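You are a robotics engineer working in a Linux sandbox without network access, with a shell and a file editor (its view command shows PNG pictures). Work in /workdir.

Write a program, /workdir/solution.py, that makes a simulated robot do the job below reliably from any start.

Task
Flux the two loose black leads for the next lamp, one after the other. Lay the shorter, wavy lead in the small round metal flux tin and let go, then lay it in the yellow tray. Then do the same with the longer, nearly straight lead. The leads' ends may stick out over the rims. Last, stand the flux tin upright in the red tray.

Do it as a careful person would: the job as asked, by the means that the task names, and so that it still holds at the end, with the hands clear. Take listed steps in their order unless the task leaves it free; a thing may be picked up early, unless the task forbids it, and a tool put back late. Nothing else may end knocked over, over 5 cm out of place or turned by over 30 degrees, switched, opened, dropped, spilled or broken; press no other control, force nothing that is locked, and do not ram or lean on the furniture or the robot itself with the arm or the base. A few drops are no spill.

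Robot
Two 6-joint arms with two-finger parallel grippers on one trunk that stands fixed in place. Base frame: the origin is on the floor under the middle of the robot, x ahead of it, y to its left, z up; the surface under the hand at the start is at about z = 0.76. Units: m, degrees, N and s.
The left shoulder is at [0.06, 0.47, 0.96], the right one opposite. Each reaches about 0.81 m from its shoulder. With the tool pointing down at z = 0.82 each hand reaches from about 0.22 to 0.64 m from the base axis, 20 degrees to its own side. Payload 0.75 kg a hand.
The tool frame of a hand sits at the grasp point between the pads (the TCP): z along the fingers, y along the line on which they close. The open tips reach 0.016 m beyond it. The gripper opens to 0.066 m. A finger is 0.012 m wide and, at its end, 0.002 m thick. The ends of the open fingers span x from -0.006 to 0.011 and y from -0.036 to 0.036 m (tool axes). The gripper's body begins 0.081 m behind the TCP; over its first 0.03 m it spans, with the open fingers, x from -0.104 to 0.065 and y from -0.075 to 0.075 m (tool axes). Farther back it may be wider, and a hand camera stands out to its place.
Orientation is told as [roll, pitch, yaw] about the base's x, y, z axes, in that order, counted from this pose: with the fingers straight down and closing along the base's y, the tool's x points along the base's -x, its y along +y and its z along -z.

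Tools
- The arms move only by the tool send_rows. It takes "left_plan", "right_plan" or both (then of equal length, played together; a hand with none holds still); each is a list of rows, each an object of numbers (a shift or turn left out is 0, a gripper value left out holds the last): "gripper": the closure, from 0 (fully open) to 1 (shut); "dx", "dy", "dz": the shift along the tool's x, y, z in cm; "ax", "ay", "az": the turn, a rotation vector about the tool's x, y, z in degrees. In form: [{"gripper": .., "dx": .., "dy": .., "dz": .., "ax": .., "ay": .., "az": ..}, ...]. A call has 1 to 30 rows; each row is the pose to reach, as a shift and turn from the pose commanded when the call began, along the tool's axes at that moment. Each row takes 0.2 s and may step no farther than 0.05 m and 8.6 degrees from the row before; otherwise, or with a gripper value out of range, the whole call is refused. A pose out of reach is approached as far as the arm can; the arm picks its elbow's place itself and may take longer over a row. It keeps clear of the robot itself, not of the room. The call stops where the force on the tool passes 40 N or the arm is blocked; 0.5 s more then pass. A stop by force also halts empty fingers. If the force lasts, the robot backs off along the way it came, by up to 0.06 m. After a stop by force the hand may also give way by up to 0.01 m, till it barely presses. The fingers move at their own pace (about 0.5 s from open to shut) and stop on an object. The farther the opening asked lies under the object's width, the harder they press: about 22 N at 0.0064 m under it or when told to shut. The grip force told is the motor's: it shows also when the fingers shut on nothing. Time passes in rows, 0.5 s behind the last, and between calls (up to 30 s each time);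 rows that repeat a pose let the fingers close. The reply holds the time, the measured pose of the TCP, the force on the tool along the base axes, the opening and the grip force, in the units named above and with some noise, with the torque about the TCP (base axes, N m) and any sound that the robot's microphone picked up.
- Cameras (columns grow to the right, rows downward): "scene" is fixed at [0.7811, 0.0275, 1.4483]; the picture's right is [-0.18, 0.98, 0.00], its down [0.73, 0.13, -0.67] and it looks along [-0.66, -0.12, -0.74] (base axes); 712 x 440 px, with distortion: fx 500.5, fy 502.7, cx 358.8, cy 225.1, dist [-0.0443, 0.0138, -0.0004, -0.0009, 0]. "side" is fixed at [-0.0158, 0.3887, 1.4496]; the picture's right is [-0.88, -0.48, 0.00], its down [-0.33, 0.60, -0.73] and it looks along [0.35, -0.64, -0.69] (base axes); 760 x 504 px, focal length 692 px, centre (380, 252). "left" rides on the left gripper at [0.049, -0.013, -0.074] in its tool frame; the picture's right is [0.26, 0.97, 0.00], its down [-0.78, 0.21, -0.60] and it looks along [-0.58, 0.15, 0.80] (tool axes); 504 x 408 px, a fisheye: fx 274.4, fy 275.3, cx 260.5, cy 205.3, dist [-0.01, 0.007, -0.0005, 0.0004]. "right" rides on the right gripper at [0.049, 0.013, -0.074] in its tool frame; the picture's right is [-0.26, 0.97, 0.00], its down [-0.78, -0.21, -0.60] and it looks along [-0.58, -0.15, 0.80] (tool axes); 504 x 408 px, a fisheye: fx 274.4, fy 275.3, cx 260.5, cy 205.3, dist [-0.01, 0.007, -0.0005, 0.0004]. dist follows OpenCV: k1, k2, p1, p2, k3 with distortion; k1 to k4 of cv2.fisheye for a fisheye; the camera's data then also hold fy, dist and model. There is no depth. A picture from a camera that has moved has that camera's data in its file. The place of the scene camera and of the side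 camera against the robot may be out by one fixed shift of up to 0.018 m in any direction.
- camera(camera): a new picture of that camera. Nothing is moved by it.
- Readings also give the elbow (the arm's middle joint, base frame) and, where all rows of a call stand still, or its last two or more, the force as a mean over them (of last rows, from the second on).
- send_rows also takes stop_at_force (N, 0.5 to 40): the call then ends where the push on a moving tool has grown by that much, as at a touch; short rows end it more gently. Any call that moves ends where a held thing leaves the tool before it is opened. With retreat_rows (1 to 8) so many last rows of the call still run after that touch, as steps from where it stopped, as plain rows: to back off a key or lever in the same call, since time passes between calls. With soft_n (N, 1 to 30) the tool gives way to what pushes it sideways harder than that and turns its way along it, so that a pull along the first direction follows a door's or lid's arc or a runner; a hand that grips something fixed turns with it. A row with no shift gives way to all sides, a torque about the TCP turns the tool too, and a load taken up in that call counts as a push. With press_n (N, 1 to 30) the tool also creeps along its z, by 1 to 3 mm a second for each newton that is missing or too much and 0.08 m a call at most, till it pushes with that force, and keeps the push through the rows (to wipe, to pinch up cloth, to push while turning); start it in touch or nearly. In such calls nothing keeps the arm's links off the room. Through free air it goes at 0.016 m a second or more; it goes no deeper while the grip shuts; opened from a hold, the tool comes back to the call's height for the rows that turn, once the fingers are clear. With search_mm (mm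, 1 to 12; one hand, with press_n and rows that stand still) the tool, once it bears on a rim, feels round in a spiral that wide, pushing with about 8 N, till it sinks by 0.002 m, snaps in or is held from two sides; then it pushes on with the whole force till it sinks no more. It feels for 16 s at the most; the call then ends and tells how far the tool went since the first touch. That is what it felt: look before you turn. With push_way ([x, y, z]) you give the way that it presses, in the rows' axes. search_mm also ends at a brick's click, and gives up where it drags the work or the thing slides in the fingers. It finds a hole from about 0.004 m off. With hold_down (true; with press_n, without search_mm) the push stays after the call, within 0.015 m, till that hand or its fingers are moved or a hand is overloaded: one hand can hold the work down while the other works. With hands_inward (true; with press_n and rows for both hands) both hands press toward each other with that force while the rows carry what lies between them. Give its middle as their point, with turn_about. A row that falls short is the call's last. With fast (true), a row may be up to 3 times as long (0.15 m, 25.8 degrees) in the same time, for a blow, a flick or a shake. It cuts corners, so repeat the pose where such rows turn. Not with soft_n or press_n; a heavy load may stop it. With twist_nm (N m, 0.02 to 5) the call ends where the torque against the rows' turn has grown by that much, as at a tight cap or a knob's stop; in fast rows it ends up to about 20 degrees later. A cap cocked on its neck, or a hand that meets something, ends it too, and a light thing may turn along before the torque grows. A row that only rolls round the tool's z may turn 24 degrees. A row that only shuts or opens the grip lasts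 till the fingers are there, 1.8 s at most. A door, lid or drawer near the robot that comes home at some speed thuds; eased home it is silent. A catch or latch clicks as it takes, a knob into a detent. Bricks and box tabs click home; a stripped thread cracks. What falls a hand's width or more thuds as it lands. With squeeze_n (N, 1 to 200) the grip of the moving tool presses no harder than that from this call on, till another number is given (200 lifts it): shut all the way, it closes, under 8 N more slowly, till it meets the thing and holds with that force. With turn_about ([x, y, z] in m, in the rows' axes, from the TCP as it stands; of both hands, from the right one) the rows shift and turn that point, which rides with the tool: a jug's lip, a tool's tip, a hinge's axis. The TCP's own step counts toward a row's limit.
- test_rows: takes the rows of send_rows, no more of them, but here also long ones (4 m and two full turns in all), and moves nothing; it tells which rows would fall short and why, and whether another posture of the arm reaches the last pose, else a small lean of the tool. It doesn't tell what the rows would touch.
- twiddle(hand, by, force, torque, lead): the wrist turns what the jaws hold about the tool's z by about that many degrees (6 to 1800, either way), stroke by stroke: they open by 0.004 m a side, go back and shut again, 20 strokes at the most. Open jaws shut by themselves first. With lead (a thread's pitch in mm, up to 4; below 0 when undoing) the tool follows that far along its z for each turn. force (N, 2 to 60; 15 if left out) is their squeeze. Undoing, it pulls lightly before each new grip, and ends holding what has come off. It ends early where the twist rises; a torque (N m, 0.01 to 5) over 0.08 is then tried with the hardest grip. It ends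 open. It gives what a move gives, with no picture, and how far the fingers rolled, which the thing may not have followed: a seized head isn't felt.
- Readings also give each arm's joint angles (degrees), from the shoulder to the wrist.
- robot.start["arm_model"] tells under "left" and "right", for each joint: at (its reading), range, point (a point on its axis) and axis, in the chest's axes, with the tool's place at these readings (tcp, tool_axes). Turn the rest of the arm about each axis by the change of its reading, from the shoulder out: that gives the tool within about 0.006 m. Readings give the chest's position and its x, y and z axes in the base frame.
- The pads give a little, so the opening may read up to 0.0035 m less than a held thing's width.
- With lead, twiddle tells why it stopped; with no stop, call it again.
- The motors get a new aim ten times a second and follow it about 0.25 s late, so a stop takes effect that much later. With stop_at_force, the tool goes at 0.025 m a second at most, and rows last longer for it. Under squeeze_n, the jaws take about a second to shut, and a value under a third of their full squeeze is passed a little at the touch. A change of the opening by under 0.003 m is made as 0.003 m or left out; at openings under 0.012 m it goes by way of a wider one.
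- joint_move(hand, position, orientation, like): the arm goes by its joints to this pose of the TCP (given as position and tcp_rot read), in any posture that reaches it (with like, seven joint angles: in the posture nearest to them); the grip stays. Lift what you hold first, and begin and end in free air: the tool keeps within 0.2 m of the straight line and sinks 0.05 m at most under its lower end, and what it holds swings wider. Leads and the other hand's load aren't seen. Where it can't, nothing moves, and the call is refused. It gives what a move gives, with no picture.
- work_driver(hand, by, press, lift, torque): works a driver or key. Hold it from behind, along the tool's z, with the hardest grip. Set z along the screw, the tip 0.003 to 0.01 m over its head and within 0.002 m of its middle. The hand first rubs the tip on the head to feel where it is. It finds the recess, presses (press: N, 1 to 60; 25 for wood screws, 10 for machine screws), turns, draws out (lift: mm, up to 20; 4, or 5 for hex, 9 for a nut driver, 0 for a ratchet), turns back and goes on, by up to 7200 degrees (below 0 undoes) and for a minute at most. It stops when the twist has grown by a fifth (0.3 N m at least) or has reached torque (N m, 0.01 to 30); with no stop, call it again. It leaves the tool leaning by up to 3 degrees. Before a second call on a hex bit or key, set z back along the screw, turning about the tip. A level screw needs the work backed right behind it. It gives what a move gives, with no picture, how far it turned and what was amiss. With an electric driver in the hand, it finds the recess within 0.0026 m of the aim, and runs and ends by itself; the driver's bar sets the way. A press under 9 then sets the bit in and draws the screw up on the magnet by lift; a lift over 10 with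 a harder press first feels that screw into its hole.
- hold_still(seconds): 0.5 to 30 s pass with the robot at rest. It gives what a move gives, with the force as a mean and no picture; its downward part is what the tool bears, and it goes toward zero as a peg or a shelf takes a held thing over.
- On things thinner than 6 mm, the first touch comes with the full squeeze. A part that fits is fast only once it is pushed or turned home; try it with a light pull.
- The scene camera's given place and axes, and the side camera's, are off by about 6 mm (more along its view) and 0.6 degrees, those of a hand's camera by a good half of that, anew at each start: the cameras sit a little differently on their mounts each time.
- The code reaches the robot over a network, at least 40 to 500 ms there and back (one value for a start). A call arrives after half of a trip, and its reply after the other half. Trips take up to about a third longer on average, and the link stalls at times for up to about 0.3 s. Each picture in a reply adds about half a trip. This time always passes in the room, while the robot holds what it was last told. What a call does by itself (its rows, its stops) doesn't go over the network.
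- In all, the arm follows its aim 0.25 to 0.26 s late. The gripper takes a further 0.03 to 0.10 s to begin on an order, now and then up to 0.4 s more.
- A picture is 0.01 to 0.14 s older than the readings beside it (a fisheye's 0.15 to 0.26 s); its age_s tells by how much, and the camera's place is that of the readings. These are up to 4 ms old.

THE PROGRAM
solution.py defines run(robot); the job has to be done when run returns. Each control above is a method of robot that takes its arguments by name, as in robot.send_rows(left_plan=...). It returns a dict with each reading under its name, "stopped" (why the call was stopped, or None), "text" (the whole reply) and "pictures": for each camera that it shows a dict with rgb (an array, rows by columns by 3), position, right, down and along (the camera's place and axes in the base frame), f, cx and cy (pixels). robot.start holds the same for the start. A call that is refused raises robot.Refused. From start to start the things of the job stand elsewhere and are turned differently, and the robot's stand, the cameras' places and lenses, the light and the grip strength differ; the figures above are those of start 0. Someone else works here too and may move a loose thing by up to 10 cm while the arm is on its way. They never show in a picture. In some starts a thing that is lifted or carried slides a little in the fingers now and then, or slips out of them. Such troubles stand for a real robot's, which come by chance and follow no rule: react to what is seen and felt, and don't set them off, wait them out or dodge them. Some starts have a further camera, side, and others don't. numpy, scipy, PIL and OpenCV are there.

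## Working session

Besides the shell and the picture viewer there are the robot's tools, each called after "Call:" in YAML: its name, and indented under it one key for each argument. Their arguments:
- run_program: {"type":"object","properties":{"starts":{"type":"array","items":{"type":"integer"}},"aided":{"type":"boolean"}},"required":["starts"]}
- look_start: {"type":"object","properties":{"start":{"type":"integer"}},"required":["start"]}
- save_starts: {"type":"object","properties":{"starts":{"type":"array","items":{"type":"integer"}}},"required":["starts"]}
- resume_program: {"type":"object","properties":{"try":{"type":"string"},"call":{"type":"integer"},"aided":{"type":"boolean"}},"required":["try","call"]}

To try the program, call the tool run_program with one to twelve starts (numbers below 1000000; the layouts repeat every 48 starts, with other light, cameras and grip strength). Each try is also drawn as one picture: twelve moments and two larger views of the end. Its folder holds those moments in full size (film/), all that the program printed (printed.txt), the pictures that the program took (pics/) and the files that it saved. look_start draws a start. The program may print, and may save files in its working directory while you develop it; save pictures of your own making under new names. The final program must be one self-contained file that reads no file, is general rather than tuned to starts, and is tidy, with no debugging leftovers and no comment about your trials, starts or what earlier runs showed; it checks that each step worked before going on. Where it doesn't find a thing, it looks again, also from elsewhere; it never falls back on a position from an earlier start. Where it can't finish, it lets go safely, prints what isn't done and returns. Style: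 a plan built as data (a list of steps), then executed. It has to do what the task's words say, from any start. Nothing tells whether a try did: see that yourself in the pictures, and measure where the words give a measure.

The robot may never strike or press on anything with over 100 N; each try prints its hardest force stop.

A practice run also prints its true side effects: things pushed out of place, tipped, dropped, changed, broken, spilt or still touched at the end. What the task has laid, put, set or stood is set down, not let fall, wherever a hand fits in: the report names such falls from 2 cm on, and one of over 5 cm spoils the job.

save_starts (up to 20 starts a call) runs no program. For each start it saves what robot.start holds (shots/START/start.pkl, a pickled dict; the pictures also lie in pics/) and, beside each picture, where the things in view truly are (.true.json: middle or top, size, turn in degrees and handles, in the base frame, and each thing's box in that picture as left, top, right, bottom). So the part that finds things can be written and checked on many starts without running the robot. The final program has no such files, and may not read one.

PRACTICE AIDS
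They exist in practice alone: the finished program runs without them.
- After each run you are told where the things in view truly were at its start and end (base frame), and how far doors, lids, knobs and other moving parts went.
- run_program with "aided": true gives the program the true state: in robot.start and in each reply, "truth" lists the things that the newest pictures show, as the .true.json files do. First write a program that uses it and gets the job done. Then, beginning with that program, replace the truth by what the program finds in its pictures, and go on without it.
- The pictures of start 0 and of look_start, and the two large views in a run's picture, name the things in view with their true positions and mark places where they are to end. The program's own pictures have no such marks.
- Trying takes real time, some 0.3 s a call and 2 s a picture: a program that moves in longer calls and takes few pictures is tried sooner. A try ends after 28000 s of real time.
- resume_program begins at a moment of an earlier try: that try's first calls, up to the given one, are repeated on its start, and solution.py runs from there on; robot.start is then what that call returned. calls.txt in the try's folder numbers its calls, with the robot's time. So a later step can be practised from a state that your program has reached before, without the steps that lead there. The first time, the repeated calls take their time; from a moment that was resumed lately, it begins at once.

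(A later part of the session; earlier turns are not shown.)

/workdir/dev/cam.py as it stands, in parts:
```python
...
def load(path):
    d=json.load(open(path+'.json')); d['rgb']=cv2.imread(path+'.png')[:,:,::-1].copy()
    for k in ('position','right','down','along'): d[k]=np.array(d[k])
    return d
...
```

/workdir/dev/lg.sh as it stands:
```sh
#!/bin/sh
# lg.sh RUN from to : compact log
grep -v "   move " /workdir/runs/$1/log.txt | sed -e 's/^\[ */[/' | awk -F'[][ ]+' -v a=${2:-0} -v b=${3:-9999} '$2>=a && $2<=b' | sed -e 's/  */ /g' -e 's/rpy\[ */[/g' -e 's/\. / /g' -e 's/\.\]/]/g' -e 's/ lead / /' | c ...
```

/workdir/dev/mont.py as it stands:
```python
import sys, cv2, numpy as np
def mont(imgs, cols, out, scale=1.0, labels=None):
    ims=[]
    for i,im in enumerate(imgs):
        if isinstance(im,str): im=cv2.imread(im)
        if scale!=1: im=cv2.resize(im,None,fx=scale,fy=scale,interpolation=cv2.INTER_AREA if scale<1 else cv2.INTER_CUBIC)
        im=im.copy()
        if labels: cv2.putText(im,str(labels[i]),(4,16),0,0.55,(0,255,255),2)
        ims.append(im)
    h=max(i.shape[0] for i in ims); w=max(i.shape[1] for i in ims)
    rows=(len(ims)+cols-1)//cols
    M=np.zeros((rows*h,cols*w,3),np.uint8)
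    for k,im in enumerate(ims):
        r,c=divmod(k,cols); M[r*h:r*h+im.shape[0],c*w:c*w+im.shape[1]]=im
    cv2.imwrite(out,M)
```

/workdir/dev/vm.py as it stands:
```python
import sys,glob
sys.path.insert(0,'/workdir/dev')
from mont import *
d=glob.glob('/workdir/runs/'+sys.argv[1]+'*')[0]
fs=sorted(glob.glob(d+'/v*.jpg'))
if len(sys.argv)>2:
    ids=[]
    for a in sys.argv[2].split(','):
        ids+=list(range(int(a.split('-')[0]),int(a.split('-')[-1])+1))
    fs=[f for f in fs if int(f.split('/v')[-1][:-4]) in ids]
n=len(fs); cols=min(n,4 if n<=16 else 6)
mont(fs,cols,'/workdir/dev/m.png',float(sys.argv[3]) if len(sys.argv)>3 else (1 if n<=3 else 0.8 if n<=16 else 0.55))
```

Call:
run_program:
  starts: [10,6,33,18,7,12,22,30]
  aided: true

```text
start 10: the program ran to its end; ended at 392 s after 200 calls; force stops 0; side effects: none; picture: runs/012_start10/film.png
truly, at the start (base frame, m): threaded housing wire middle [0.245, 0.045, 0.764], turned -95.0 degrees; flux tin middle [0.385, -0.015, 0.771], turned -175.0 degrees; yellow parts tray middle [0.461, 0.091, 0.774], turned -6.0 degrees; connector lead middle [0.402, -0.155, 0.762], turned 127.0 degrees; red scrap tray middle [0.51, -0.08, 0.774], turned -90.0 degrees; board offcut middle [0.331, 0.213, 0.761], turned -124.0 degrees; board offcut middle [0.322, 0.231, 0.761], turned -96.0 degrees; board offcut middle [0.299, 0.249, 0.761], turned 173.0 degrees; insulation scrap middle [0.342, 0.262, 0.761], turned -122.0 degrees; insulation scrap middle [0.302, 0.277, 0.761], turned -144.0 degrees; wire stripper handle middle [0.347, 0.311, 0.765], turned to -0.0 degrees (shut 38.0, open 0.0); insulation scrap middle [0.295, 0.32, 0.761], turned -178.0 degrees; board offcut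 middle [0.323, 0.327, 0.761], turned -176.0 degrees; wire stripper middle [0.412, 0.312, 0.764], turned -88.0 degrees; insulation scrap middle [0.316, 0.333, 0.761], turned -170.0 degrees; long-nose pliers handle middle [0.49, 0.235, 0.766], turned to 0.0 degrees (shut 14.0, open 0.0)
truly, at the end (base frame, m): threaded housing wire middle [0.469, 0.092, 0.769], turned -34.0 degrees; flux tin middle [0.513, -0.08, 0.775], turned -173.0 degrees; yellow parts tray middle [0.471, 0.092, 0.774], turned -2.0 degrees; connector lead middle [0.498, 0.089, 0.779], turned -165.0 degrees; red scrap tray middle [0.512, -0.078, 0.774], turned -90.0 degrees; board offcut middle [0.323, 0.327, 0.761], turned -176.0 degrees; wire stripper handle middle [0.347, 0.311, 0.765], turned to -0.0 degrees (shut 38.0, open 0.0); led strip middle [0.311, 0.439, 0.764], turned -88.0 degrees; led strip middle [0.302, 0.44, 0.763], turned 94.0 degrees; led strip middle [0.328, 0.452, 0.766], turned -90.0 degrees; insulation scrap middle [0.342, 0.262, 0.761], turned -122.0 degrees; led strip middle [0.293, 0.47, 0.761], turned -90.0 degrees; led strip middle [0.328, 0.478, 0.762], turned -91.0 degrees; board offcut middle [0.322, 0.231, 0.761], turned -96.0 degrees; led strip middle [0.337, 0.483, 0.766], turned -90.0 degrees; led strip middle [0.368, 0.469, 0.765], turned 106.0 degrees
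truly, parts that move: wire stripper handle turns from 38 (shut) to 0 (open) degrees: -0 at the start, -0 to -0 on the way, -0 at the end; long-nose pliers handle turns from 14 (shut) to 0 (open) degrees: 0 at the start, 0 to 0 on the way, 0 at the end; solder reel turns from 0 (shut) to 360 (open) degrees: -0 at the start, -0 to -0 on the way, -0 at the end; tester switch turns from -11 (shut) to 11 (open) degrees: -11 at the start, -11 to -11 on the way, -11 at the end; fan switch turns from -11 (shut) to 11 (open) degrees: -11 at the start, -11 to -11 on the way, -11 at the end; fan rotor turns from 0 (shut) to 360 (open) degrees: 0.1 at the start, 0.1 to 0.1 on the way, 0.1 at the end; tester clamp arm turns from 0 (shut) to 105 (open) degrees: 105 at the start, 105 to 105 on the way, 105 at the end
Taking the wavy lead into the flux tin: the wavy lead isn't where it was.
All done.
calls 200 pics 41 t 391.7 real 508

start 6: the program ran to its end; ended at 333 s after 219 calls; force stops 0; side effects: none; picture: runs/012_start6/film.png
truly, at the start (base frame, m): threaded housing wire middle [0.275, -0.007, 0.765], turned -97.0 degrees; flux tin middle [0.349, -0.129, 0.771], turned -84.0 degrees; yellow parts tray middle [0.427, 0.042, 0.774], turned 98.0 degrees; connector lead middle [0.27, -0.242, 0.762], turned -122.0 degrees; red scrap tray middle [0.452, -0.165, 0.774], turned -87.0 degrees; board offcut middle [0.281, 0.163, 0.761], turned -124.0 degrees; long-nose pliers middle [0.474, 0.177, 0.766], turned -90.0 degrees; board offcut middle [0.272, 0.181, 0.761], turned -96.0 degrees; long-nose pliers handle middle [0.44, 0.185, 0.766], turned to 0.0 degrees (shut 14.0, open 0.0); insulation scrap middle [0.292, 0.212, 0.761], turned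 -122.0 degrees; board offcut middle [0.249, 0.199, 0.761], turned 173.0 degrees; bag of black screws middle [0.424, 0.235, 0.773]; wire stripper middle [0.362, 0.262, 0.764], turned -88.0 degrees; wire stripper handle middle [0.297, 0.261, 0.765], turned to -0.0 degrees (shut 38.0, open 0.0); fan rotor middle [0.5, -0.51, 0.844], turned to 0.1 degrees (shut 0.0, open 360.0); board offcut middle [0.273, 0.277, 0.761], turned -176.0 degrees
truly, at the end (base frame, m): threaded housing wire middle [0.428, 0.038, 0.769], turned 138.0 degrees; flux tin middle [0.453, -0.166, 0.775], turned -101.0 degrees; yellow parts tray middle [0.427, 0.043, 0.774], turned 98.0 degrees; connector lead middle [0.424, 0.033, 0.788], turned -152.0 degrees; red scrap tray middle [0.452, -0.165, 0.774], turned -87.0 degrees; soldering iron middle [0.426, 0.5, 0.861], turned 52.0 degrees; led strip middle [0.278, 0.402, 0.766], turned -90.0 degrees; led strip middle [0.262, 0.389, 0.764], turned -88.0 degrees; led strip middle [0.252, 0.39, 0.763], turned 94.0 degrees; led strip middle [0.318, 0.419, 0.765], turned 106.0 degrees; insulation scrap middle [0.266, 0.283, 0.761], turned -170.0 degrees; board offcut middle [0.273, 0.277, 0.761], turned -176.0 degrees; wire stripper handle middle [0.297, 0.261, 0.765], turned to -0.0 degrees (shut 38.0, open 0.0); led strip middle [0.287, 0.433, 0.766], turned -90.0 degrees; led strip middle [0.303, 0.428, 0.763], turned 89.0 degrees; led strip middle [0.278, 0.428, 0.762], turned -91.0 degrees
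truly, parts that move: long-nose pliers handle turns from 14 (shut) to 0 (open) degrees: 0 at the start, 0 to 0 on the way, 0 at the end; wire stripper handle turns from 38 (shut) to 0 (open) degrees: -0 at the start, -0 to -0 on the way, -0 at the end; fan rotor turns from 0 (shut) to 360 (open) degrees: 0.1 at the start, 0.1 to 0.1 on the way, 0.1 at the end; tester switch turns from -11 (shut) to 11 (open) degrees: -11 at the start, -11 to -11 on the way, -11 at the end; solder reel turns from 0 (shut) to 360 (open) degrees: -0 at the start, -0 to -0 on the way, -0 at the end; tester clamp arm turns from 0 (shut) to 105 (open) degrees: 105 at the start, 105 to 105 on the way, 105 at the end
Taking the straight lead into the yellow tray: the straight lead isn't in the fingers.
All done.
calls 219 pics 39 t 333.1 real 430

start 33: the program ran to its end; ended at 323 s after 189 calls; force stops 0; side effects: none; picture: runs/012_start33/film.png
truly, at the start (base frame, m): threaded housing wire middle [0.214, 0.178, 0.765], turned 82.0 degrees; flux tin middle [0.278, -0.081, 0.771], turned 50.0 degrees; yellow parts tray middle [0.39, 0.072, 0.774], turned -172.0 degrees; connector lead middle [0.27, -0.197, 0.762], turned 50.0 degrees; red scrap tray middle [0.46, -0.08, 0.774], turned -90.0 degrees; board offcut middle [0.281, 0.213, 0.761], turned -124.0 degrees; board offcut middle [0.272, 0.231, 0.761], turned -96.0 degrees; long-nose pliers middle [0.474, 0.227, 0.766], turned -90.0 degrees; long-nose pliers handle middle [0.44, 0.235, 0.766], turned to 0.0 degrees (shut 14.0, open 0.0); insulation scrap middle [0.292, 0.262, 0.761], turned -122.0 degrees; board offcut middle [0.249, 0.249, 0.761], turned 173.0 degrees; bag of black screws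 middle [0.424, 0.285, 0.773]; insulation scrap middle [0.252, 0.277, 0.761], turned -144.0 degrees; wire stripper middle [0.362, 0.312, 0.764], turned -88.0 degrees; wire stripper handle middle [0.297, 0.311, 0.765], turned to -0.0 degrees (shut 38.0, open 0.0); board offcut middle [0.273, 0.327, 0.761], turned -176.0 degrees
truly, at the end (base frame, m): threaded housing wire middle [0.392, 0.072, 0.769], turned 159.0 degrees; flux tin middle [0.459, -0.082, 0.775], turned 8.0 degrees; yellow parts tray middle [0.39, 0.075, 0.774], turned -172.0 degrees; connector lead middle [0.389, 0.063, 0.784], turned 101.0 degrees; red scrap tray middle [0.461, -0.079, 0.774], turned -90.0 degrees; wire stripper handle middle [0.297, 0.311, 0.765], turned to -0.0 degrees (shut 38.0, open 0.0); board offcut middle [0.273, 0.327, 0.761], turned -176.0 degrees; wire stripper middle [0.362, 0.312, 0.764], turned -88.0 degrees; led strip middle [0.261, 0.439, 0.764], turned -88.0 degrees; led strip middle [0.278, 0.452, 0.766], turned -90.0 degrees; soldering iron middle [0.426, 0.55, 0.861], turned 52.0 degrees; led strip middle [0.252, 0.44, 0.763], turned 94.0 degrees; board offcut middle [0.249, 0.249, 0.761], turned 173.0 degrees; led strip middle [0.318, 0.469, 0.765], turned 106.0 degrees; board offcut middle [0.272, 0.231, 0.761], turned -96.0 degrees; bag of black screws middle [0.424, 0.285, 0.773]
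truly, parts that move: long-nose pliers handle turns from 14 (shut) to 0 (open) degrees: 0 at the start, 0 to 0 on the way, 0 at the end; wire stripper handle turns from 38 (shut) to 0 (open) degrees: -0 at the start, -0 to -0 on the way, -0 at the end; fan rotor turns from 0 (shut) to 360 (open) degrees: 0.1 at the start, 0.1 to 0.1 on the way, 0.1 at the end; fan switch turns from -11 (shut) to 11 (open) degrees: -11 at the start, -11 to -11 on the way, -11 at the end; tester switch turns from -11 (shut) to 11 (open) degrees: -11 at the start, -11 to -11 on the way, -11 at the end; solder reel turns from 0 (shut) to 360 (open) degrees: -0 at the start, -0 to -0 on the way, -0 at the end; tester clamp arm turns from 0 (shut) to 105 (open) degrees: 105 at the start, 105 to 105 on the way, 105 at the end
Taking the flux tin into the red tray: the flux tin isn't where it was.
All done.
calls 189 pics 38 t 322.8 real 438

start 18: the program ran to its end; ended at 328 s after 195 calls; force stops 0; side effects: none; picture: runs/012_start18/film.png
truly, at the start (base frame, m): threaded housing wire middle [0.223, -0.004, 0.765], turned 93.0 degrees; flux tin middle [0.29, -0.013, 0.771], turned -107.0 degrees; yellow parts tray middle [0.463, 0.107, 0.774], turned 170.0 degrees; connector lead middle [0.356, -0.239, 0.762], turned -154.0 degrees; red scrap tray middle [0.46, -0.08, 0.774], turned -90.0 degrees; board offcut middle [0.281, 0.213, 0.761], turned -124.0 degrees; board offcut middle [0.272, 0.231, 0.761], turned -96.0 degrees; long-nose pliers middle [0.474, 0.227, 0.766], turned -90.0 degrees; insulation scrap middle [0.292, 0.262, 0.761], turned -122.0 degrees; long-nose pliers handle middle [0.44, 0.235, 0.766], turned to 0.0 degrees (shut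 14.0, open 0.0); board offcut middle [0.249, 0.249, 0.761], turned 173.0 degrees; bag of black screws middle [0.424, 0.285, 0.773]; insulation scrap middle [0.252, 0.277, 0.761], turned -144.0 degrees; wire stripper middle [0.362, 0.312, 0.764], turned -88.0 degrees; wire stripper handle middle [0.297, 0.311, 0.765], turned to -0.0 degrees (shut 38.0, open 0.0); board offcut middle [0.273, 0.327, 0.761], turned -176.0 degrees
truly, at the end (base frame, m): threaded housing wire middle [0.466, 0.114, 0.769], turned 20.0 degrees; flux tin middle [0.466, -0.08, 0.775], turned -138.0 degrees; yellow parts tray middle [0.466, 0.108, 0.774], turned 170.0 degrees; connector lead middle [0.468, 0.115, 0.786], turned -80.0 degrees; red scrap tray middle [0.461, -0.078, 0.774], turned -90.0 degrees; wire stripper handle middle [0.297, 0.311, 0.765], turned to -0.0 degrees (shut 38.0, open 0.0); board offcut middle [0.273, 0.327, 0.761], turned -176.0 degrees; wire stripper middle [0.362, 0.312, 0.764], turned -88.0 degrees; soldering iron middle [0.426, 0.55, 0.861], turned 52.0 degrees; led strip middle [0.262, 0.439, 0.764], turned -88.0 degrees; insulation scrap middle [0.292, 0.262, 0.761], turned -122.0 degrees; led strip middle [0.278, 0.452, 0.766], turned -90.0 degrees; led strip middle [0.252, 0.44, 0.763], turned 94.0 degrees; led strip middle [0.319, 0.469, 0.765], turned 106.0 degrees; board offcut middle [0.249, 0.249, 0.761], turned 173.0 degrees; bag of black screws middle [0.424, 0.285, 0.773]
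truly, parts that move: long-nose pliers handle turns from 14 (shut) to 0 (open) degrees: 0 at the start, 0 to 0 on the way, 0 at the end; wire stripper handle turns from 38 (shut) to 0 (open) degrees: -0 at the start, -0 to -0 on the way, -0 at the end; solder reel turns from 0 (shut) to 360 (open) degrees: -0 at the start, -0 to -0 on the way, -0 at the end; fan rotor turns from 0 (shut) to 360 (open) degrees: 0.1 at the start, 0.1 to 0.1 on the way, 0.1 at the end; fan switch turns from -11 (shut) to 11 (open) degrees: -11 at the start, -11 to -11 on the way, -11 at the end; tester switch turns from -11 (shut) to 11 (open) degrees: -11 at the start, -11 to -11 on the way, -11 at the end; tester clamp arm turns from 0 (shut) to 105 (open) degrees: 105 at the start, 105 to 105 on the way, 105 at the end
All done.
calls 195 pics 40 t 327.5 real 476

start 7: the program ran to its end; ended at 359 s after 186 calls; force stops 0; side effects: none; picture: runs/012_start7/film.png
truly, at the start (base frame, m): threaded housing wire middle [0.292, 0.115, 0.765], turned -123.0 degrees; flux tin middle [0.244, -0.036, 0.771], turned -63.0 degrees; yellow parts tray middle [0.436, 0.089, 0.774], turned 107.0 degrees; connector lead middle [0.302, -0.197, 0.762], turned -156.0 degrees; red scrap tray middle [0.46, -0.08, 0.774], turned -90.0 degrees; tester switch middle [0.542, -0.26, 0.786], turned to -11.0 degrees (shut -11.0, open 11.0); board offcut middle [0.281, 0.213, 0.761], turned -124.0 degrees; board offcut middle [0.272, 0.231, 0.761], turned -96.0 degrees; long-nose pliers middle [0.474, 0.227, 0.766], turned -90.0 degrees; long-nose pliers handle middle [0.44, 0.235, 0.766], turned to 0.0 degrees (shut 14.0, open 0.0); board offcut middle [0.249, 0.249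, 0.761], turned 173.0 degrees; fan switch middle [0.454, -0.42, 0.776], turned to -11.0 degrees (shut -11.0, open 11.0); tester clamp arm middle [0.674, -0.2, 0.876], turned to 105.0 degrees (shut 0.0, open 105.0); fan rotor middle [0.5, -0.46, 0.844], turned to 0.1 degrees (shut 0.0, open 360.0); bag of black screws middle [0.424, 0.285, 0.773]; wire stripper middle [0.362, 0.312, 0.764], turned -88.0 degrees
truly, at the end (base frame, m): threaded housing wire middle [0.426, 0.09, 0.77], turned 83.0 degrees; flux tin middle [0.458, -0.079, 0.775], turned -98.0 degrees; yellow parts tray middle [0.436, 0.095, 0.774], turned 107.0 degrees; connector lead middle [0.424, 0.121, 0.786], turned -41.0 degrees; red scrap tray middle [0.461, -0.078, 0.774], turned -90.0 degrees; wire stripper handle middle [0.297, 0.311, 0.765], turned to -0.0 degrees (shut 38.0, open 0.0); board offcut middle [0.273, 0.327, 0.761], turned -176.0 degrees; wire stripper middle [0.362, 0.312, 0.764], turned -88.0 degrees; soldering iron middle [0.426, 0.55, 0.861], turned 52.0 degrees; led strip middle [0.262, 0.439, 0.764], turned -88.0 degrees; led strip middle [0.278, 0.452, 0.766], turned -90.0 degrees; led strip middle [0.252, 0.44, 0.763], turned 94.0 degrees; board offcut middle [0.249, 0.249, 0.761], turned 173.0 degrees; led strip middle [0.319, 0.469, 0.765], turned 106.0 degrees; board offcut middle [0.272, 0.231, 0.761], turned -96.0 degrees; bag of black screws middle [0.424, 0.285, 0.773]
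truly, parts that move: tester switch turns from -11 (shut) to 11 (open) degrees: -11 at the start, -11 to -11 on the way, -11 at the end; long-nose pliers handle turns from 14 (shut) to 0 (open) degrees: 0 at the start, 0 to 0 on the way, 0 at the end; fan switch turns from -11 (shut) to 11 (open) degrees: -11 at the start, -11 to -11 on the way, -11 at the end; tester clamp arm turns from 0 (shut) to 105 (open) degrees: 105 at the start, 105 to 105 on the way, 105 at the end; fan rotor turns from 0 (shut) to 360 (open) degrees: 0.1 at the start, 0.1 to 0.1 on the way, 0.1 at the end; wire stripper handle turns from 38 (shut) to 0 (open) degrees: -0 at the start, -0 to -0 on the way, -0 at the end; solder reel turns from 0 (shut) to 360 (open) degrees: -0 at the start, -0 to -0 on the way, -0 at the end
All done.
calls 186 pics 36 t 359.0 real 443

start 12: the program ran to its end; ended at 333 s after 187 calls; force stops 0; side effects: none; picture: runs/012_start12/film.png
truly, at the start (base frame, m): threaded housing wire middle [0.232, 0.082, 0.765], turned -92.0 degrees; flux tin middle [0.311, -0.052, 0.771], turned 116.0 degrees; yellow parts tray middle [0.443, 0.049, 0.774], turned -89.0 degrees; connector lead middle [0.312, -0.201, 0.762], turned -75.0 degrees; red scrap tray middle [0.469, -0.163, 0.774], turned -174.0 degrees; tester switch middle [0.542, -0.26, 0.786], turned to -11.0 degrees (shut -11.0, open 11.0); fan rotor middle [0.5, -0.46, 0.844], turned to 0.1 degrees (shut 0.0, open 360.0); fume extractor fan middle [0.5, -0.46, 0.837], turned -90.0 degrees; fan switch middle [0.454, -0.42, 0.776], turned to -11.0 degrees (shut -11.0, open 11.0); board offcut middle [0.281, 0.213, 0.761], turned -124.0 degrees; tester clamp arm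 middle [0.674, -0.2, 0.876], turned to 105.0 degrees (shut 0.0, open 105.0); board offcut middle [0.272, 0.231, 0.761], turned -96.0 degrees; long-nose pliers middle [0.474, 0.227, 0.766], turned -90.0 degrees; long-nose pliers handle middle [0.44, 0.235, 0.766], turned to 0.0 degrees (shut 14.0, open 0.0); board offcut middle [0.249, 0.249, 0.761], turned 173.0 degrees; bag of black screws middle [0.424, 0.285, 0.773]
truly, at the end (base frame, m): threaded housing wire middle [0.441, 0.054, 0.777], turned -67.0 degrees; flux tin middle [0.469, -0.161, 0.775], turned 149.0 degrees; yellow parts tray middle [0.441, 0.051, 0.774], turned -88.0 degrees; connector lead middle [0.433, 0.044, 0.786], turned -1.0 degrees; red scrap tray middle [0.47, -0.163, 0.774], turned -174.0 degrees; wire stripper handle middle [0.297, 0.311, 0.765], turned to -0.0 degrees (shut 38.0, open 0.0); board offcut middle [0.273, 0.327, 0.761], turned -176.0 degrees; soldering iron middle [0.426, 0.55, 0.861], turned 52.0 degrees; wire stripper middle [0.362, 0.312, 0.764], turned -88.0 degrees; led strip middle [0.262, 0.439, 0.764], turned -88.0 degrees; led strip middle [0.278, 0.452, 0.766], turned -90.0 degrees; led strip middle [0.252, 0.44, 0.763], turned 94.0 degrees; led strip middle [0.319, 0.469, 0.765], turned 106.0 degrees; led strip middle [0.303, 0.478, 0.763], turned 89.0 degrees; led strip middle [0.287, 0.483, 0.766], turned -90.0 degrees; bag of black screws middle [0.424, 0.285, 0.773]
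truly, parts that move: tester switch turns from -11 (shut) to 11 (open) degrees: -11 at the start, -11 to -11 on the way, -11 at the end; fan rotor turns from 0 (shut) to 360 (open) degrees: 0.1 at the start, 0.1 to 0.1 on the way, 0.1 at the end; fan switch turns from -11 (shut) to 11 (open) degrees: -11 at the start, -11 to -11 on the way, -11 at the end; tester clamp arm turns from 0 (shut) to 105 (open) degrees: 105 at the start, 105 to 105 on the way, 105 at the end; long-nose pliers handle turns from 14 (shut) to 0 (open) degrees: 0 at the start, 0 to 0 on the way, 0 at the end; wire stripper handle turns from 38 (shut) to 0 (open) degrees: -0 at the start, -0 to -0 on the way, -0 at the end; solder reel turns from 0 (shut) to 360 (open) degrees: -0 at the start, -0 to -0 on the way, -0 at the end
All done.
calls 187 pics 37 t 333.3 real 450

start 22: the program ran to its end; ended at 354 s after 188 calls; force stops 0; side effects: none; picture: runs/012_start22/film.png
truly, at the start (base frame, m): threaded housing wire middle [0.369, 0.071, 0.765], turned -54.0 degrees; flux tin middle [0.321, -0.061, 0.771], turned 12.0 degrees; yellow parts tray middle [0.494, 0.034, 0.774], turned 102.0 degrees; connector lead middle [0.31, -0.303, 0.762], turned 178.0 degrees; red scrap tray middle [0.51, -0.26, 0.774], turned 180.0 degrees; tester switch middle [0.592, -0.31, 0.786], turned to -11.0 degrees (shut -11.0, open 11.0); tester clamp arm middle [0.724, -0.25, 0.876], turned to 105.0 degrees (shut 0.0, open 105.0); board offcut middle [0.331, 0.163, 0.761], turned -124.0 degrees; fan switch middle [0.504, -0.47, 0.776], turned to -11.0 degrees (shut -11.0, open 11.0); board offcut middle [0.322, 0.181, 0.761], turned -96.0 degrees; board offcut middle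 [0.299, 0.199, 0.761], turned 173.0 degrees; fan rotor middle [0.55, -0.51, 0.844], turned to 0.1 degrees (shut 0.0, open 360.0); fume extractor fan middle [0.55, -0.51, 0.837], turned -90.0 degrees; solder reel middle [0.68, -0.08, 0.808], turned to -0.0 degrees (shut 0.0, open 360.0); wire stripper handle middle [0.347, 0.261, 0.765], turned to -0.0 degrees (shut 38.0, open 0.0); solder spool holder middle [0.657, -0.074, 0.796], turned -105.0 degrees
truly, at the end (base frame, m): threaded housing wire middle [0.485, 0.036, 0.769], turned -107.0 degrees; flux tin middle [0.51, -0.259, 0.775], turned 18.0 degrees; yellow parts tray middle [0.482, 0.036, 0.774], turned 102.0 degrees; connector lead middle [0.498, 0.042, 0.782], turned -151.0 degrees; red scrap tray middle [0.512, -0.26, 0.774], turned 179.0 degrees; led strip middle [0.312, 0.389, 0.764], turned -88.0 degrees; led strip middle [0.302, 0.39, 0.763], turned 94.0 degrees; led strip middle [0.328, 0.402, 0.766], turned -90.0 degrees; insulation scrap middle [0.328, 0.304, 0.761], turned -70.0 degrees; soldering iron middle [0.476, 0.5, 0.861], turned 52.0 degrees; insulation scrap middle [0.324, 0.297, 0.761], turned -92.0 degrees; led strip middle [0.293, 0.42, 0.761], turned -90.0 degrees; led strip middle [0.337, 0.433, 0.766], turned -90.0 degrees; insulation scrap middle [0.332, 0.288, 0.761], turned -83.0 degrees; led strip middle [0.328, 0.428, 0.762], turned -91.0 degrees; board offcut middle [0.323, 0.277, 0.761], turned -176.0 degrees
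truly, parts that move: tester switch turns from -11 (shut) to 11 (open) degrees: -11 at the start, -11 to -11 on the way, -11 at the end; tester clamp arm turns from 0 (shut) to 105 (open) degrees: 105 at the start, 105 to 105 on the way, 105 at the end; fan switch turns from -11 (shut) to 11 (open) degrees: -11 at the start, -11 to -11 on the way, -11 at the end; fan rotor turns from 0 (shut) to 360 (open) degrees: 0.1 at the start, 0.1 to 0.1 on the way, 0.1 at the end; solder reel turns from 0 (shut) to 360 (open) degrees: -0 at the start, -0 to -0 on the way, -0 at the end; wire stripper handle turns from 38 (shut) to 0 (open) degrees: -0 at the start, -0 to -0 on the way, -0 at the end; long-nose pliers handle turns from 14 (shut) to 0 (open) degrees: 0 at the start, 0 to 0 on the way, 0 at the end
All done.
calls 188 pics 35 t 354.1 real 447

start 30: the program ran to its end; ended at 356 s after 181 calls; force stops 0; side effects: none; picture: runs/012_start30/film.png
truly, at the start (base frame, m): threaded housing wire middle [0.27, 0.144, 0.765], turned -32.0 degrees; flux tin middle [0.234, -0.079, 0.771], turned -87.0 degrees; yellow parts tray middle [0.441, 0.089, 0.774], turned 94.0 degrees; connector lead middle [0.295, -0.211, 0.762], turned -43.0 degrees; red scrap tray middle [0.46, -0.08, 0.774], turned -90.0 degrees; board offcut middle [0.281, 0.213, 0.761], turned -124.0 degrees; board offcut middle [0.272, 0.231, 0.761], turned -96.0 degrees; board offcut middle [0.249, 0.249, 0.761], turned 173.0 degrees; tester switch middle [0.542, -0.26, 0.786], turned to -11.0 degrees (shut -11.0, open 11.0); long-nose pliers handle middle [0.44, 0.235, 0.766], turned to 0.0 degrees (shut 14.0, open 0.0); long-nose pliers middle [0.474, 0.227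, 0.766], turned -90.0 degrees; bag of black screws middle [0.424, 0.285, 0.773]; wire stripper middle [0.362, 0.312, 0.764], turned -88.0 degrees; wire stripper handle middle [0.297, 0.311, 0.765], turned to -0.0 degrees (shut 38.0, open 0.0); board offcut middle [0.273, 0.327, 0.761], turned -176.0 degrees; fan switch middle [0.454, -0.42, 0.776], turned to -11.0 degrees (shut -11.0, open 11.0)
truly, at the end (base frame, m): threaded housing wire middle [0.443, 0.094, 0.772], turned -52.0 degrees; flux tin middle [0.466, -0.083, 0.775], turned -118.0 degrees; yellow parts tray middle [0.44, 0.09, 0.774], turned 94.0 degrees; connector lead middle [0.419, 0.104, 0.782], turned -38.0 degrees; red scrap tray middle [0.461, -0.079, 0.774], turned -90.0 degrees; wire stripper handle middle [0.297, 0.311, 0.765], turned to -0.0 degrees (shut 38.0, open 0.0); board offcut middle [0.273, 0.327, 0.761], turned -176.0 degrees; wire stripper middle [0.362, 0.312, 0.764], turned -88.0 degrees; led strip middle [0.262, 0.439, 0.764], turned -88.0 degrees; led strip middle [0.278, 0.452, 0.766], turned -90.0 degrees; led strip middle [0.252, 0.44, 0.763], turned 94.0 degrees; soldering iron middle [0.426, 0.55, 0.861], turned 52.0 degrees; board offcut middle [0.249, 0.249, 0.761], turned 173.0 degrees; led strip middle [0.319, 0.469, 0.765], turned 106.0 degrees; board offcut middle [0.272, 0.231, 0.761], turned -96.0 degrees; bag of black screws middle [0.424, 0.285, 0.773]
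truly, parts that move: tester switch turns from -11 (shut) to 11 (open) degrees: -11 at the start, -11 to -11 on the way, -11 at the end; long-nose pliers handle turns from 14 (shut) to 0 (open) degrees: 0 at the start, 0 to 0 on the way, 0 at the end; wire stripper handle turns from 38 (shut) to 0 (open) degrees: -0 at the start, -0 to -0 on the way, -0 at the end; fan switch turns from -11 (shut) to 11 (open) degrees: -11 at the start, -11 to -11 on the way, -11 at the end; fan rotor turns from 0 (shut) to 360 (open) degrees: 0.1 at the start, 0.1 to 0.1 on the way, 0.1 at the end; solder reel turns from 0 (shut) to 360 (open) degrees: -0 at the start, -0 to -0 on the way, -0 at the end; tester clamp arm turns from 0 (shut) to 105 (open) degrees: 105 at the start, 105 to 105 on the way, 105 at the end
All done.
calls 181 pics 34 t 356.3 real 426
```

```bash
cd /workdir/dev; cat > audit.py <<'E'
import sys,glob,pickle,re,numpy as np
N={'wavy lead':'threaded housing wire','straight lead':'connector lead','flux tin':'flux tin','yellow tray':'yellow parts tray','red tray':'red scrap tray'}
for d in sorted(glob.glob('/workdir/runs/'+sys.argv[1]+'*')):
    V={e['id']:e for e in pickle.load(open(d+'/views.pkl','rb'))}
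    out=[]; last={}; known={}; step=None; ev=''
    for line in open(d+'/log.txt'):
        m=re.search(r'STEP the (\w+).* into the (\w+)',line)
        if m: step=m.groups(); out.append(f'\n  {step[0][0]}>{step[1][0]}:')
        if ' take ' in line: out.append('T'+line.split(' take ')[1][0])
        if ' lay ' in line: out.append('L')
        if 'FAILED' in line: out.append('!'+line.split('FAILED')[1].strip().replace('the ','').replace(' lead','')[:22]+'!')
        if 'thud' in line: out.append('THUD')
        m=re.search(r'(v\d+) (examine|follow) (\w+ \w+) q(\S+)',line)
        if m:
            t=V[m[1]]['truth']
            if float(m[4])<0.75: out.append(f'{m[1]}q{m[4]}')
            for n in ('flux tin','yellow tray','red tray'):
                if N[n] in t:
                    c=np.array(t[N[n]]['centre'])
                    if n in last and np.linalg.norm(c-last[n])>0.0045 and not (n=='flux tin' and step[0]=='flux'): out.append(f'[{m[1]} {n[0]} moved {np.linalg.norm(c-last[n])*1000:.0f}]')
                    last[n]=c
            known.update(t)
        if 'result True' in line and known:
            a=known.get({'wavy':N['wavy lead'],'straight':N['straight lead'],'flux':'flux tin'}[step[0]]); b=known.get({'flux':'flux tin','yellow':N['yellow tray'],'red':N['red tray']}[step[1]])
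            if a and b: out.append(f"ok d{np.linalg.norm(np.subtract(a['centre'],b['centre'])[:2])*1000:.0f} z{a['centre'][2]*1000-760:.0f}({a['foot_top_z'][0]*1000-760:.0f}..{a['foot_top_z'][1]*1000-760:.0f})")
    s=' '.join(out); parts=s.split('\n')
    print(d.split('/')[-1],'|'.join(p.strip() for p in parts[1:]))
E
python audit.py 012
```

```text
012_start10 w>f: Tr v03q0.47 !wavy isn't where it wa! Tr v05q0.60 [v06 y moved 9] L ok d8 z25(0..50)|w>y: Tl [v11 f moved 33] L ok d2 z9(3..15)|s>f: Tr L ok d0 z17(5..28)|s>y: Tl L ok d27 z19(3..35)|f>r: Tr L ok d2 z15(4..27)|w>y: ok d2 z9(3..15)|s>y: ok d27 z19(3..35)
012_start12 w>f: Tr L ok d8 z26(0..51)|w>y: Tl [v09 f moved 5] L ok d3 z17(3..32)|s>f: Tr L ok d4 z18(8..28)|s>y: Tl L ok d11 z26(16..35)|f>r: Tr L ok d2 z15(4..27)|w>y: ok d3 z17(3..32)|s>y: ok d11 z26(16..35)
012_start18 w>f: Tr [v03 f moved 65] v04q0.26 L ok d2 z25(0..51)|w>y: Tl v10q0.66 L ok d6 z9(4..15)|s>f: Tr L ok d6 z15(3..28)|s>y: Tl L ok d7 z26(16..35)|f>r: Tr L ok d5 z15(4..27)|w>y: ok d6 z9(4..15)|s>y: ok d7 z26(16..35)
012_start22 w>f: Tl L ok d3 z25(0..49)|w>y: Tl L [v10 y moved 12] ok d3 z9(3..15)|s>f: Tr L ok d9 z14(0..28)|s>y: Tl L ok d17 z22(9..34)|f>r: Tr L ok d2 z15(4..27)|w>y: ok d3 z9(3..15)|s>y: ok d17 z22(9..34)
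012_start30 w>f: Tl L ok d2 z26(0..53)|w>y: Tl L ok d6 z17(3..31)|s>f: Tr L ok d2 z18(7..29)|s>y: Tl L ok d25 z22(3..42)|f>r: Tr L ok d6 z15(4..27)|w>y: ok d5 z12(3..20)|s>y: ok d25 z22(3..42)
012_start33 w>f: Tl L ok d4 z26(0..52)|w>y: Tl v09q0.66 L ok d4 z9(3..15)|s>f: Tr L ok d3 z18(7..29)|s>y: Tl [v19 f moved 5] L ok d12 z24(14..35)|f>r: Tr !flux tin isn't where i! Tr L ok d4 z15(4..27)|w>y: ok d4 z9(3..15)|s>y: ok d12 z24(14..35)
012_start6 w>f: Tr L ok d9 z24(4..43)|w>y: Tr L ok d4 z9(3..15)|s>f: Tr L ok d7 z15(2..28)|s>y: Tr !straight isn't in fing! Tr v18q0.74 L v20q0.69 Tr L ok d10 z28(21..35)|f>r: Tr L ok d1 z15(4..27)|w>y: ok d5 z9(3..15)|s>y: ok d10 z28(21..35)
012_start7 w>f: Tl L ok d3 z26(0..52)|w>y: Tl L [v11 y moved 6] ok d11 z10(4..16)|s>f: Tr L ok d4 z18(8..29)|s>y: Tl L ok d29 z26(3..49)|f>r: Tr L ok d3 z15(4..27)|w>y: ok d11 z10(4..16)|s>y: ok d29 z26(3..49)
```

```bash
cd /workdir/dev; sh lg.sh 012_start10 0 90 200; python vm.py 012_start10 3,5,9,10,11 0.8
```

```text
[0 0.0] start wavy (253,50,763.0) [1 -0 -98]
[0 0.0] start straight (412,-151,762.9) [0 -2 -66]
[0 0.0] start flux tin (391,-16,783.0) [-0 0 -0]
[0 0.0] start yellow tray (468,90,788.0) [0 0 174]
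[0 0.0] start red tray (519,-77,788.0) [0 0 90]
[0 0.0] STEP the wavy into the flux tin
[3 14.4] v01 examine flux tin q0.96 s1.00 (385,-12,783.0) [-0 -0 0] d[-0 0 -0] 0.1s TRUE [385 -15 771] yaw -175.0 tilt 0 z [0.76, 0.783]
[7 24.0] v02 examine wavy q0.87 s1.00 (252,43,762.4) [0 -2 -97] d[-1 -7 -1] 0.2s TRUE [245 45 764] yaw -95.0 tilt 0 z [0.757, 0.772]
[7 24.0] take right cost 28.9 (266,10,777.0) [0 0 74] open 0.022 grounded True anchor [35 18 -4]
[9 31.4] v03 follow wavy q0.47 s0.22 (247,44,762.4) [0 -2 -97] d[-5 1 -0] 0.0s TRUE [245 45 764] yaw -95.0 tilt 0 z [0.757, 0.772]
[9 31.4] FAILED the wavy isn't where it was
[10 33.5] grip 0.022 -> 0.022 push 4.6 z 816.8
[15 40.7] v04 examine wavy q0.91 s1.00 (251,43,762.3) [1 -2 -97] d[-0 -0 -0] 0.2s TRUE [245 45 764] yaw -95.0 tilt 0 z [0.757, 0.772]
[15 40.7] take right cost 28.8 (266,9,777.0) [0 0 75] open 0.022 grounded True anchor [35 18 -4]
[17 48.1] v05 follow wavy q0.60 s0.22 (245,44,762.3) [1 -2 -94] d[-6 1 -0] 0.0s TRUE [245 45 764] yaw -95.0 tilt 0 z [0.757, 0.772]
[27 61.5] sink 22 touch=True tipz=756.9 786.9/5 783.8/3 781.6/5 781.2/6 778.3/5 776.3/5 774.1/5 773.9/11 773.9/8
[28 63.2] grip 0.01 -> 0.0104 push 6.8 z 773.5
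[31 66.9] sink 6 touch=True tipz=756.4 773.5/7 773.4/10 773.4/14 773.4/9
[32 68.8] grip 0.0 -> 0.0036 push 7.3 z 773.4
[35 74.8] v06 follow flux tin q0.89 s0.67 (385,-15,782.9) [-0 0 -0] d[ 0 -0 -0] 0.1s TRUE [385 -15 771] yaw -175.0 tilt 0 z [0.76, 0.783]
[35 74.8] lay cost 22.4 (369,-46,803.1) [0 -2 21] open 0.022 thing (387,-14,789.7) [1 0 -150] width 0.0036
[41 84.3] sink 7 touch=False tipz=787.0 810.9/5 809.4/5 808.4/6 804.9/4 804.2/5
[42 86.2] grip 0.022 -> 0.0216 push 3.4 z 803.7
[47 92.3] v07 examine wavy q0.81 s1.00 (375,-15,787.6) [57 22 -109] d[-12 -1 -3] 1.1s TRUE [377 -15 785] yaw -115.0 tilt 0 z [0.76, 0.81]
[47 92.3] result True
[47 92.3] STEP the wavy into the yellow tray
[49 97.1] v08 examine yellow tray q0.93 s0.99 (471,94,788.0) [0 0 4] d[0 0 0] 0.2s TRUE [471 91 774] yaw -2.0 tilt 0 z [0.76, 0.788]
[54 115.3] v09 examine wavy q0.95 s1.00 (373,-19,788.1) [39 18 -115] d[-1 -4 0] 1.1s TRUE [377 -15 785] yaw -115.0 tilt 0 z [0.76, 0.81]
[54 115.3] take left cost 19.9 (375,12,796.3) [16 12 -129] open 0.022 grounded False anchor [-31 -15 -10]
[56 122.0] v10 follow wavy q0.96 s0.62 (372,-20,787.7) [38 20 -114] d[-2 -1 -0] 0.0s TRUE [377 -15 785] yaw -115.0 tilt 0 z [0.76, 0.81]
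[63 131.7] sink 9 touch=False tipz=780.5 805.6/6 803.2/6 801.8/6 800.1/5 797.7/6 795.7/6
[64 133.5] grip 0.0 -> 0.0029 push 5.0 z 796.2
[67 140.9] v11 follow yellow tray q0.94 s0.37 (471,85,788.0) [0 0 0] d[ 0 -9 0] 0.2s TRUE [471 92 774] yaw -2.0 tilt 0 z [0.76, 0.788]
[67 140.9] lay cost 12.5 (438,94,783.1) [0 -1 -45] open 0.022 thing (469,87,775.7) [20 9 -34] width 0.0029
[74 152.0] sink 9 touch=False tipz=766.5 793.4/5 791.8/5 790.3/5 788.0/5 785.9/6 783.6/5
[75 153.8] grip 0.022 -> 0.022 push 3.9 z 782.9
[80 160.1] v12 examine wavy q1.00 s1.00 (465,83,763.3) [20 0 -37] d[ -2 -2 -13] 1.0s TRUE [469 92 769] yaw -34.0 tilt 0 z [0.763, 0.775]
[80 160.1] result True
[80 160.1] STEP the straight into the flux tin
[84 168.6] v13 examine straight q1.00 s1.00 (401,-163,763.3) [0 -2 -66] d[-10 -12 0] 0.3s TRUE [ 402 -155 762] yaw 127.0 tilt 0 z [0.759, 0.765]
[89 186.2] v14 examine straight q0.88 s1.00 (408,-153,762.5) [-0 2 -63] d[ 6 10 -1] 0.4s TRUE [ 402 -155 762] yaw 127.0 tilt 0 z [0.759, 0.765]
[89 186.2] take right cost 21.7 (414,-156,777.0) [0 0 -63] open 0.022 grounded True anchor [ 1 4 -2]
```

View /workdir/dev/m.png

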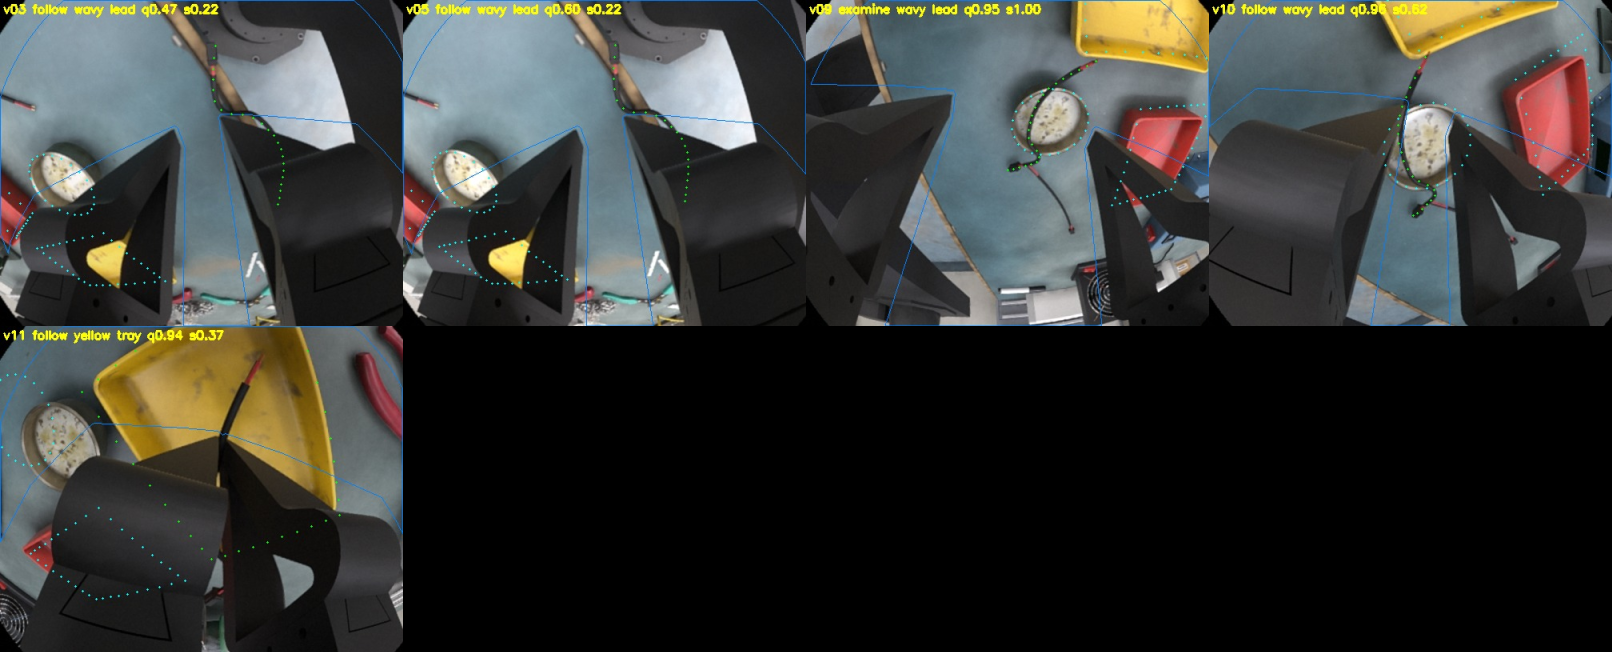

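```bash
cd /workdir/dev; cat > t22.py <<'E'
import sys,glob,pickle,re,numpy as np
N={'wavy':'threaded housing wire','straight':'connector lead','flux':'flux tin'}
R={}
for d in sorted(glob.glob('/workdir/runs/'+sys.argv[1]+'*')):
    V={e['id']:e for e in pickle.load(open(d+'/views.pkl','rb'))}; held=False
    for line in open(d+'/log.txt'):
        m=re.search(r'STEP the (\w+).* into the (\w+)',line)
        if m: step=m.groups()
        if ' take ' in line: anchor=float(line.split('anchor [')[1].split()[0]); held=True
        if ' lay ' in line or 'FAILED' in line: held=False
        m=re.search(r'(v\d+) follow (flux|yellow|red)',line)
        if m and held and m[2]==step[1]:
            t=V[m[1]]['truth'].get(N[step[0]])
            if t: R.setdefault(step,[]).append((round(t['foot_top_z'][0]*1000-801),round(anchor),d.split('/')[-1][1:].replace('_start','s')))
for k,v in R.items(): print(k,' '.join(f'{a}(a{b})' + (c if a<-8 else '') for a,b,c in sorted(v)))
E
python t22.py '01[12]'; sh lg.sh 012_start22 40 75 200 | grep -E "take|lay|sink|follow|grip"; sh lg.sh 012_start7 40 80 200 | grep -E "take|lay|sink|follow|grip"
```

```text
('wavy', 'flux') -41(a23)12s12 -41(a35)12s10 -16(a8)11s21 -14(a5)11s32 -13(a2)12s22 -13(a6)11s3 -12(a2)12s7 -12(a4)11s5 -11(a1)12s33 -11(a7)12s6 -10(a7)11s6 -9(a1)12s33 -9(a3)11s4 -8(a10) -6(a2) -5(a6) -2(a6) -1(a12)
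('wavy', 'yellow') -15(a5)12s18 -15(a9)11s5 -13(a35)11s21 -10(a4)11s32 -10(a4)11s6 -10(a4)11s6 -10(a9)11s3 -9(a4)12s6 -9(a5)12s18 -8(a6) -6(a-19) -6(a-8) -6(a8) -6(a10) -2(a3) -1(a-31) 2(a-35)
('straight', 'flux') -32(a9)11s32 -20(a9)11s32 -19(a17)12s22 -16(a-7)11s21 -16(a-7)12s7 -16(a9)11s21 -16(a9)11s4 -15(a9)12s33 -15(a10)11s6 -14(a-7)11s21 -14(a9)11s5 -13(a9)11s32 -13(a9)12s30 -11(a9)11s3 -11(a9)12s33 -10(a-7)12s7 -10(a1)12s10 -10(a9)11s25 -9(a9)12s18 -9(a9)12s6 -7(a1) -6(a9) -2(a9)
('straight', 'yellow') -27(a9)11s3 -22(a8)11s32 -21(a9)11s25 -20(a13)12s6 -18(a8)11s6 -18(a28)12s33 -17(a8)11s32 -17(a9)11s25 -16(a5)11s5 -16(a5)11s5 -14(a13)12s6 -13(a-17)12s6 -13(a8)12s22 -13(a9)12s18 -13(a10)11s6 -12(a8)11s6 -10(a8)11s21 -10(a8)11s21 -10(a8)11s6 -10(a10)11s6 -10(a11)12s12 -9(a11)12s12 -8(a9) -7(a8) -6(a-13) 1(a7) 4(a6)
('flux', 'red') -10(a-11)12s6 -9(a-17)11s6 -7(a-17) -5(a4) -5(a14) -4(a-20) -4(a11) -3(a-14) -3(a4) -2(a-20) -2(a14) -1(a11) -1(a11) 1(a-20) 1(a7) 2(a14) 3(a11)
[43 94.6] take left cost 21.7 (305,-54,791.7) [7 -10 -121] open 0.014 grounded False anchor [ 6 -12 -7]
[45 102.3] v08 follow wavy q0.88 s0.78 (313,-55,787.5) [32 12 -136] d[-1 2 0] 0.0s TRUE [317 -60 785] yaw -136.0 tilt 0 z [0.76, 0.809]
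[55 114.9] sink 10 touch=True tipz=776.9 801.9/5 800.7/5 800.1/6 799.0/7 797.3/7 794.8/7 794.5/8 794.3/10 794.2/7
[56 116.7] grip 0.0 -> 0.003 push 5.5 z 792.7
[59 122.2] v09 follow yellow tray q0.83 s0.57 (491,36,788.0) [0 0 106] d[0 0 0] 0.2s TRUE [494 34 774] yaw 102.0 tilt 0 z [0.76, 0.788]
[59 122.2] lay cost 16.1 (483,37,784.1) [6 -22 -89] open 0.022 thing (492,39,779.2) [34 0 -102] width 0.003
[68 135.4] sink 9 touch=True tipz=770.4 793.8/6 791.6/6 789.5/5 788.0/6 787.5/7 787.5/9 787.6/10 787.5/6
[69 137.1] grip 0.022 -> 0.0216 push 5.9 z 789.0
[42 90.6] sink 10 touch=False tipz=788.3 816.3/2 814.0/4 813.6/5 811.8/5 809.2/5 807.3/6 805.5/5
[43 92.3] grip 0.022 -> 0.0216 push 3.9 z 803.5
[50 105.5] take left cost 17.7 (258,-41,796.5) [-0 -10 -86] open 0.022 grounded False anchor [ -8 -16 -5]
[52 113.2] v09 follow wavy q0.75 s0.62 (249,-28,788.7) [35 21 85] d[ 1 -1 -0] 0.0s TRUE [246 -34 786] yaw 92.0 tilt 0 z [0.76, 0.812]
[61 124.3] sink 10 touch=False tipz=775.8 806.7/2 804.2/3 802.7/4 802.2/6 800.2/5 798.4/5 798.3/7 793.2/4
[62 126.1] grip 0.0 -> 0.003 push 3.6 z 792.9
[65 131.7] v10 follow yellow tray q0.94 s0.46 (438,93,788.0) [0 0 104] d[0 0 0] 0.2s TRUE [436 89 774] yaw 107.0 tilt 0 z [0.76, 0.788]
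[65 131.7] lay cost 13.4 (443,75,784.4) [12 1 -94] open 0.022 thing (437,91,777.9) [24 9 78] width 0.003
[70 140.3] sink 6 touch=False tipz=768.7 791.7/5 789.4/4 787.9/4 785.3/5
[71 142.0] grip 0.022 -> 0.022 push 3.9 z 784.5
```

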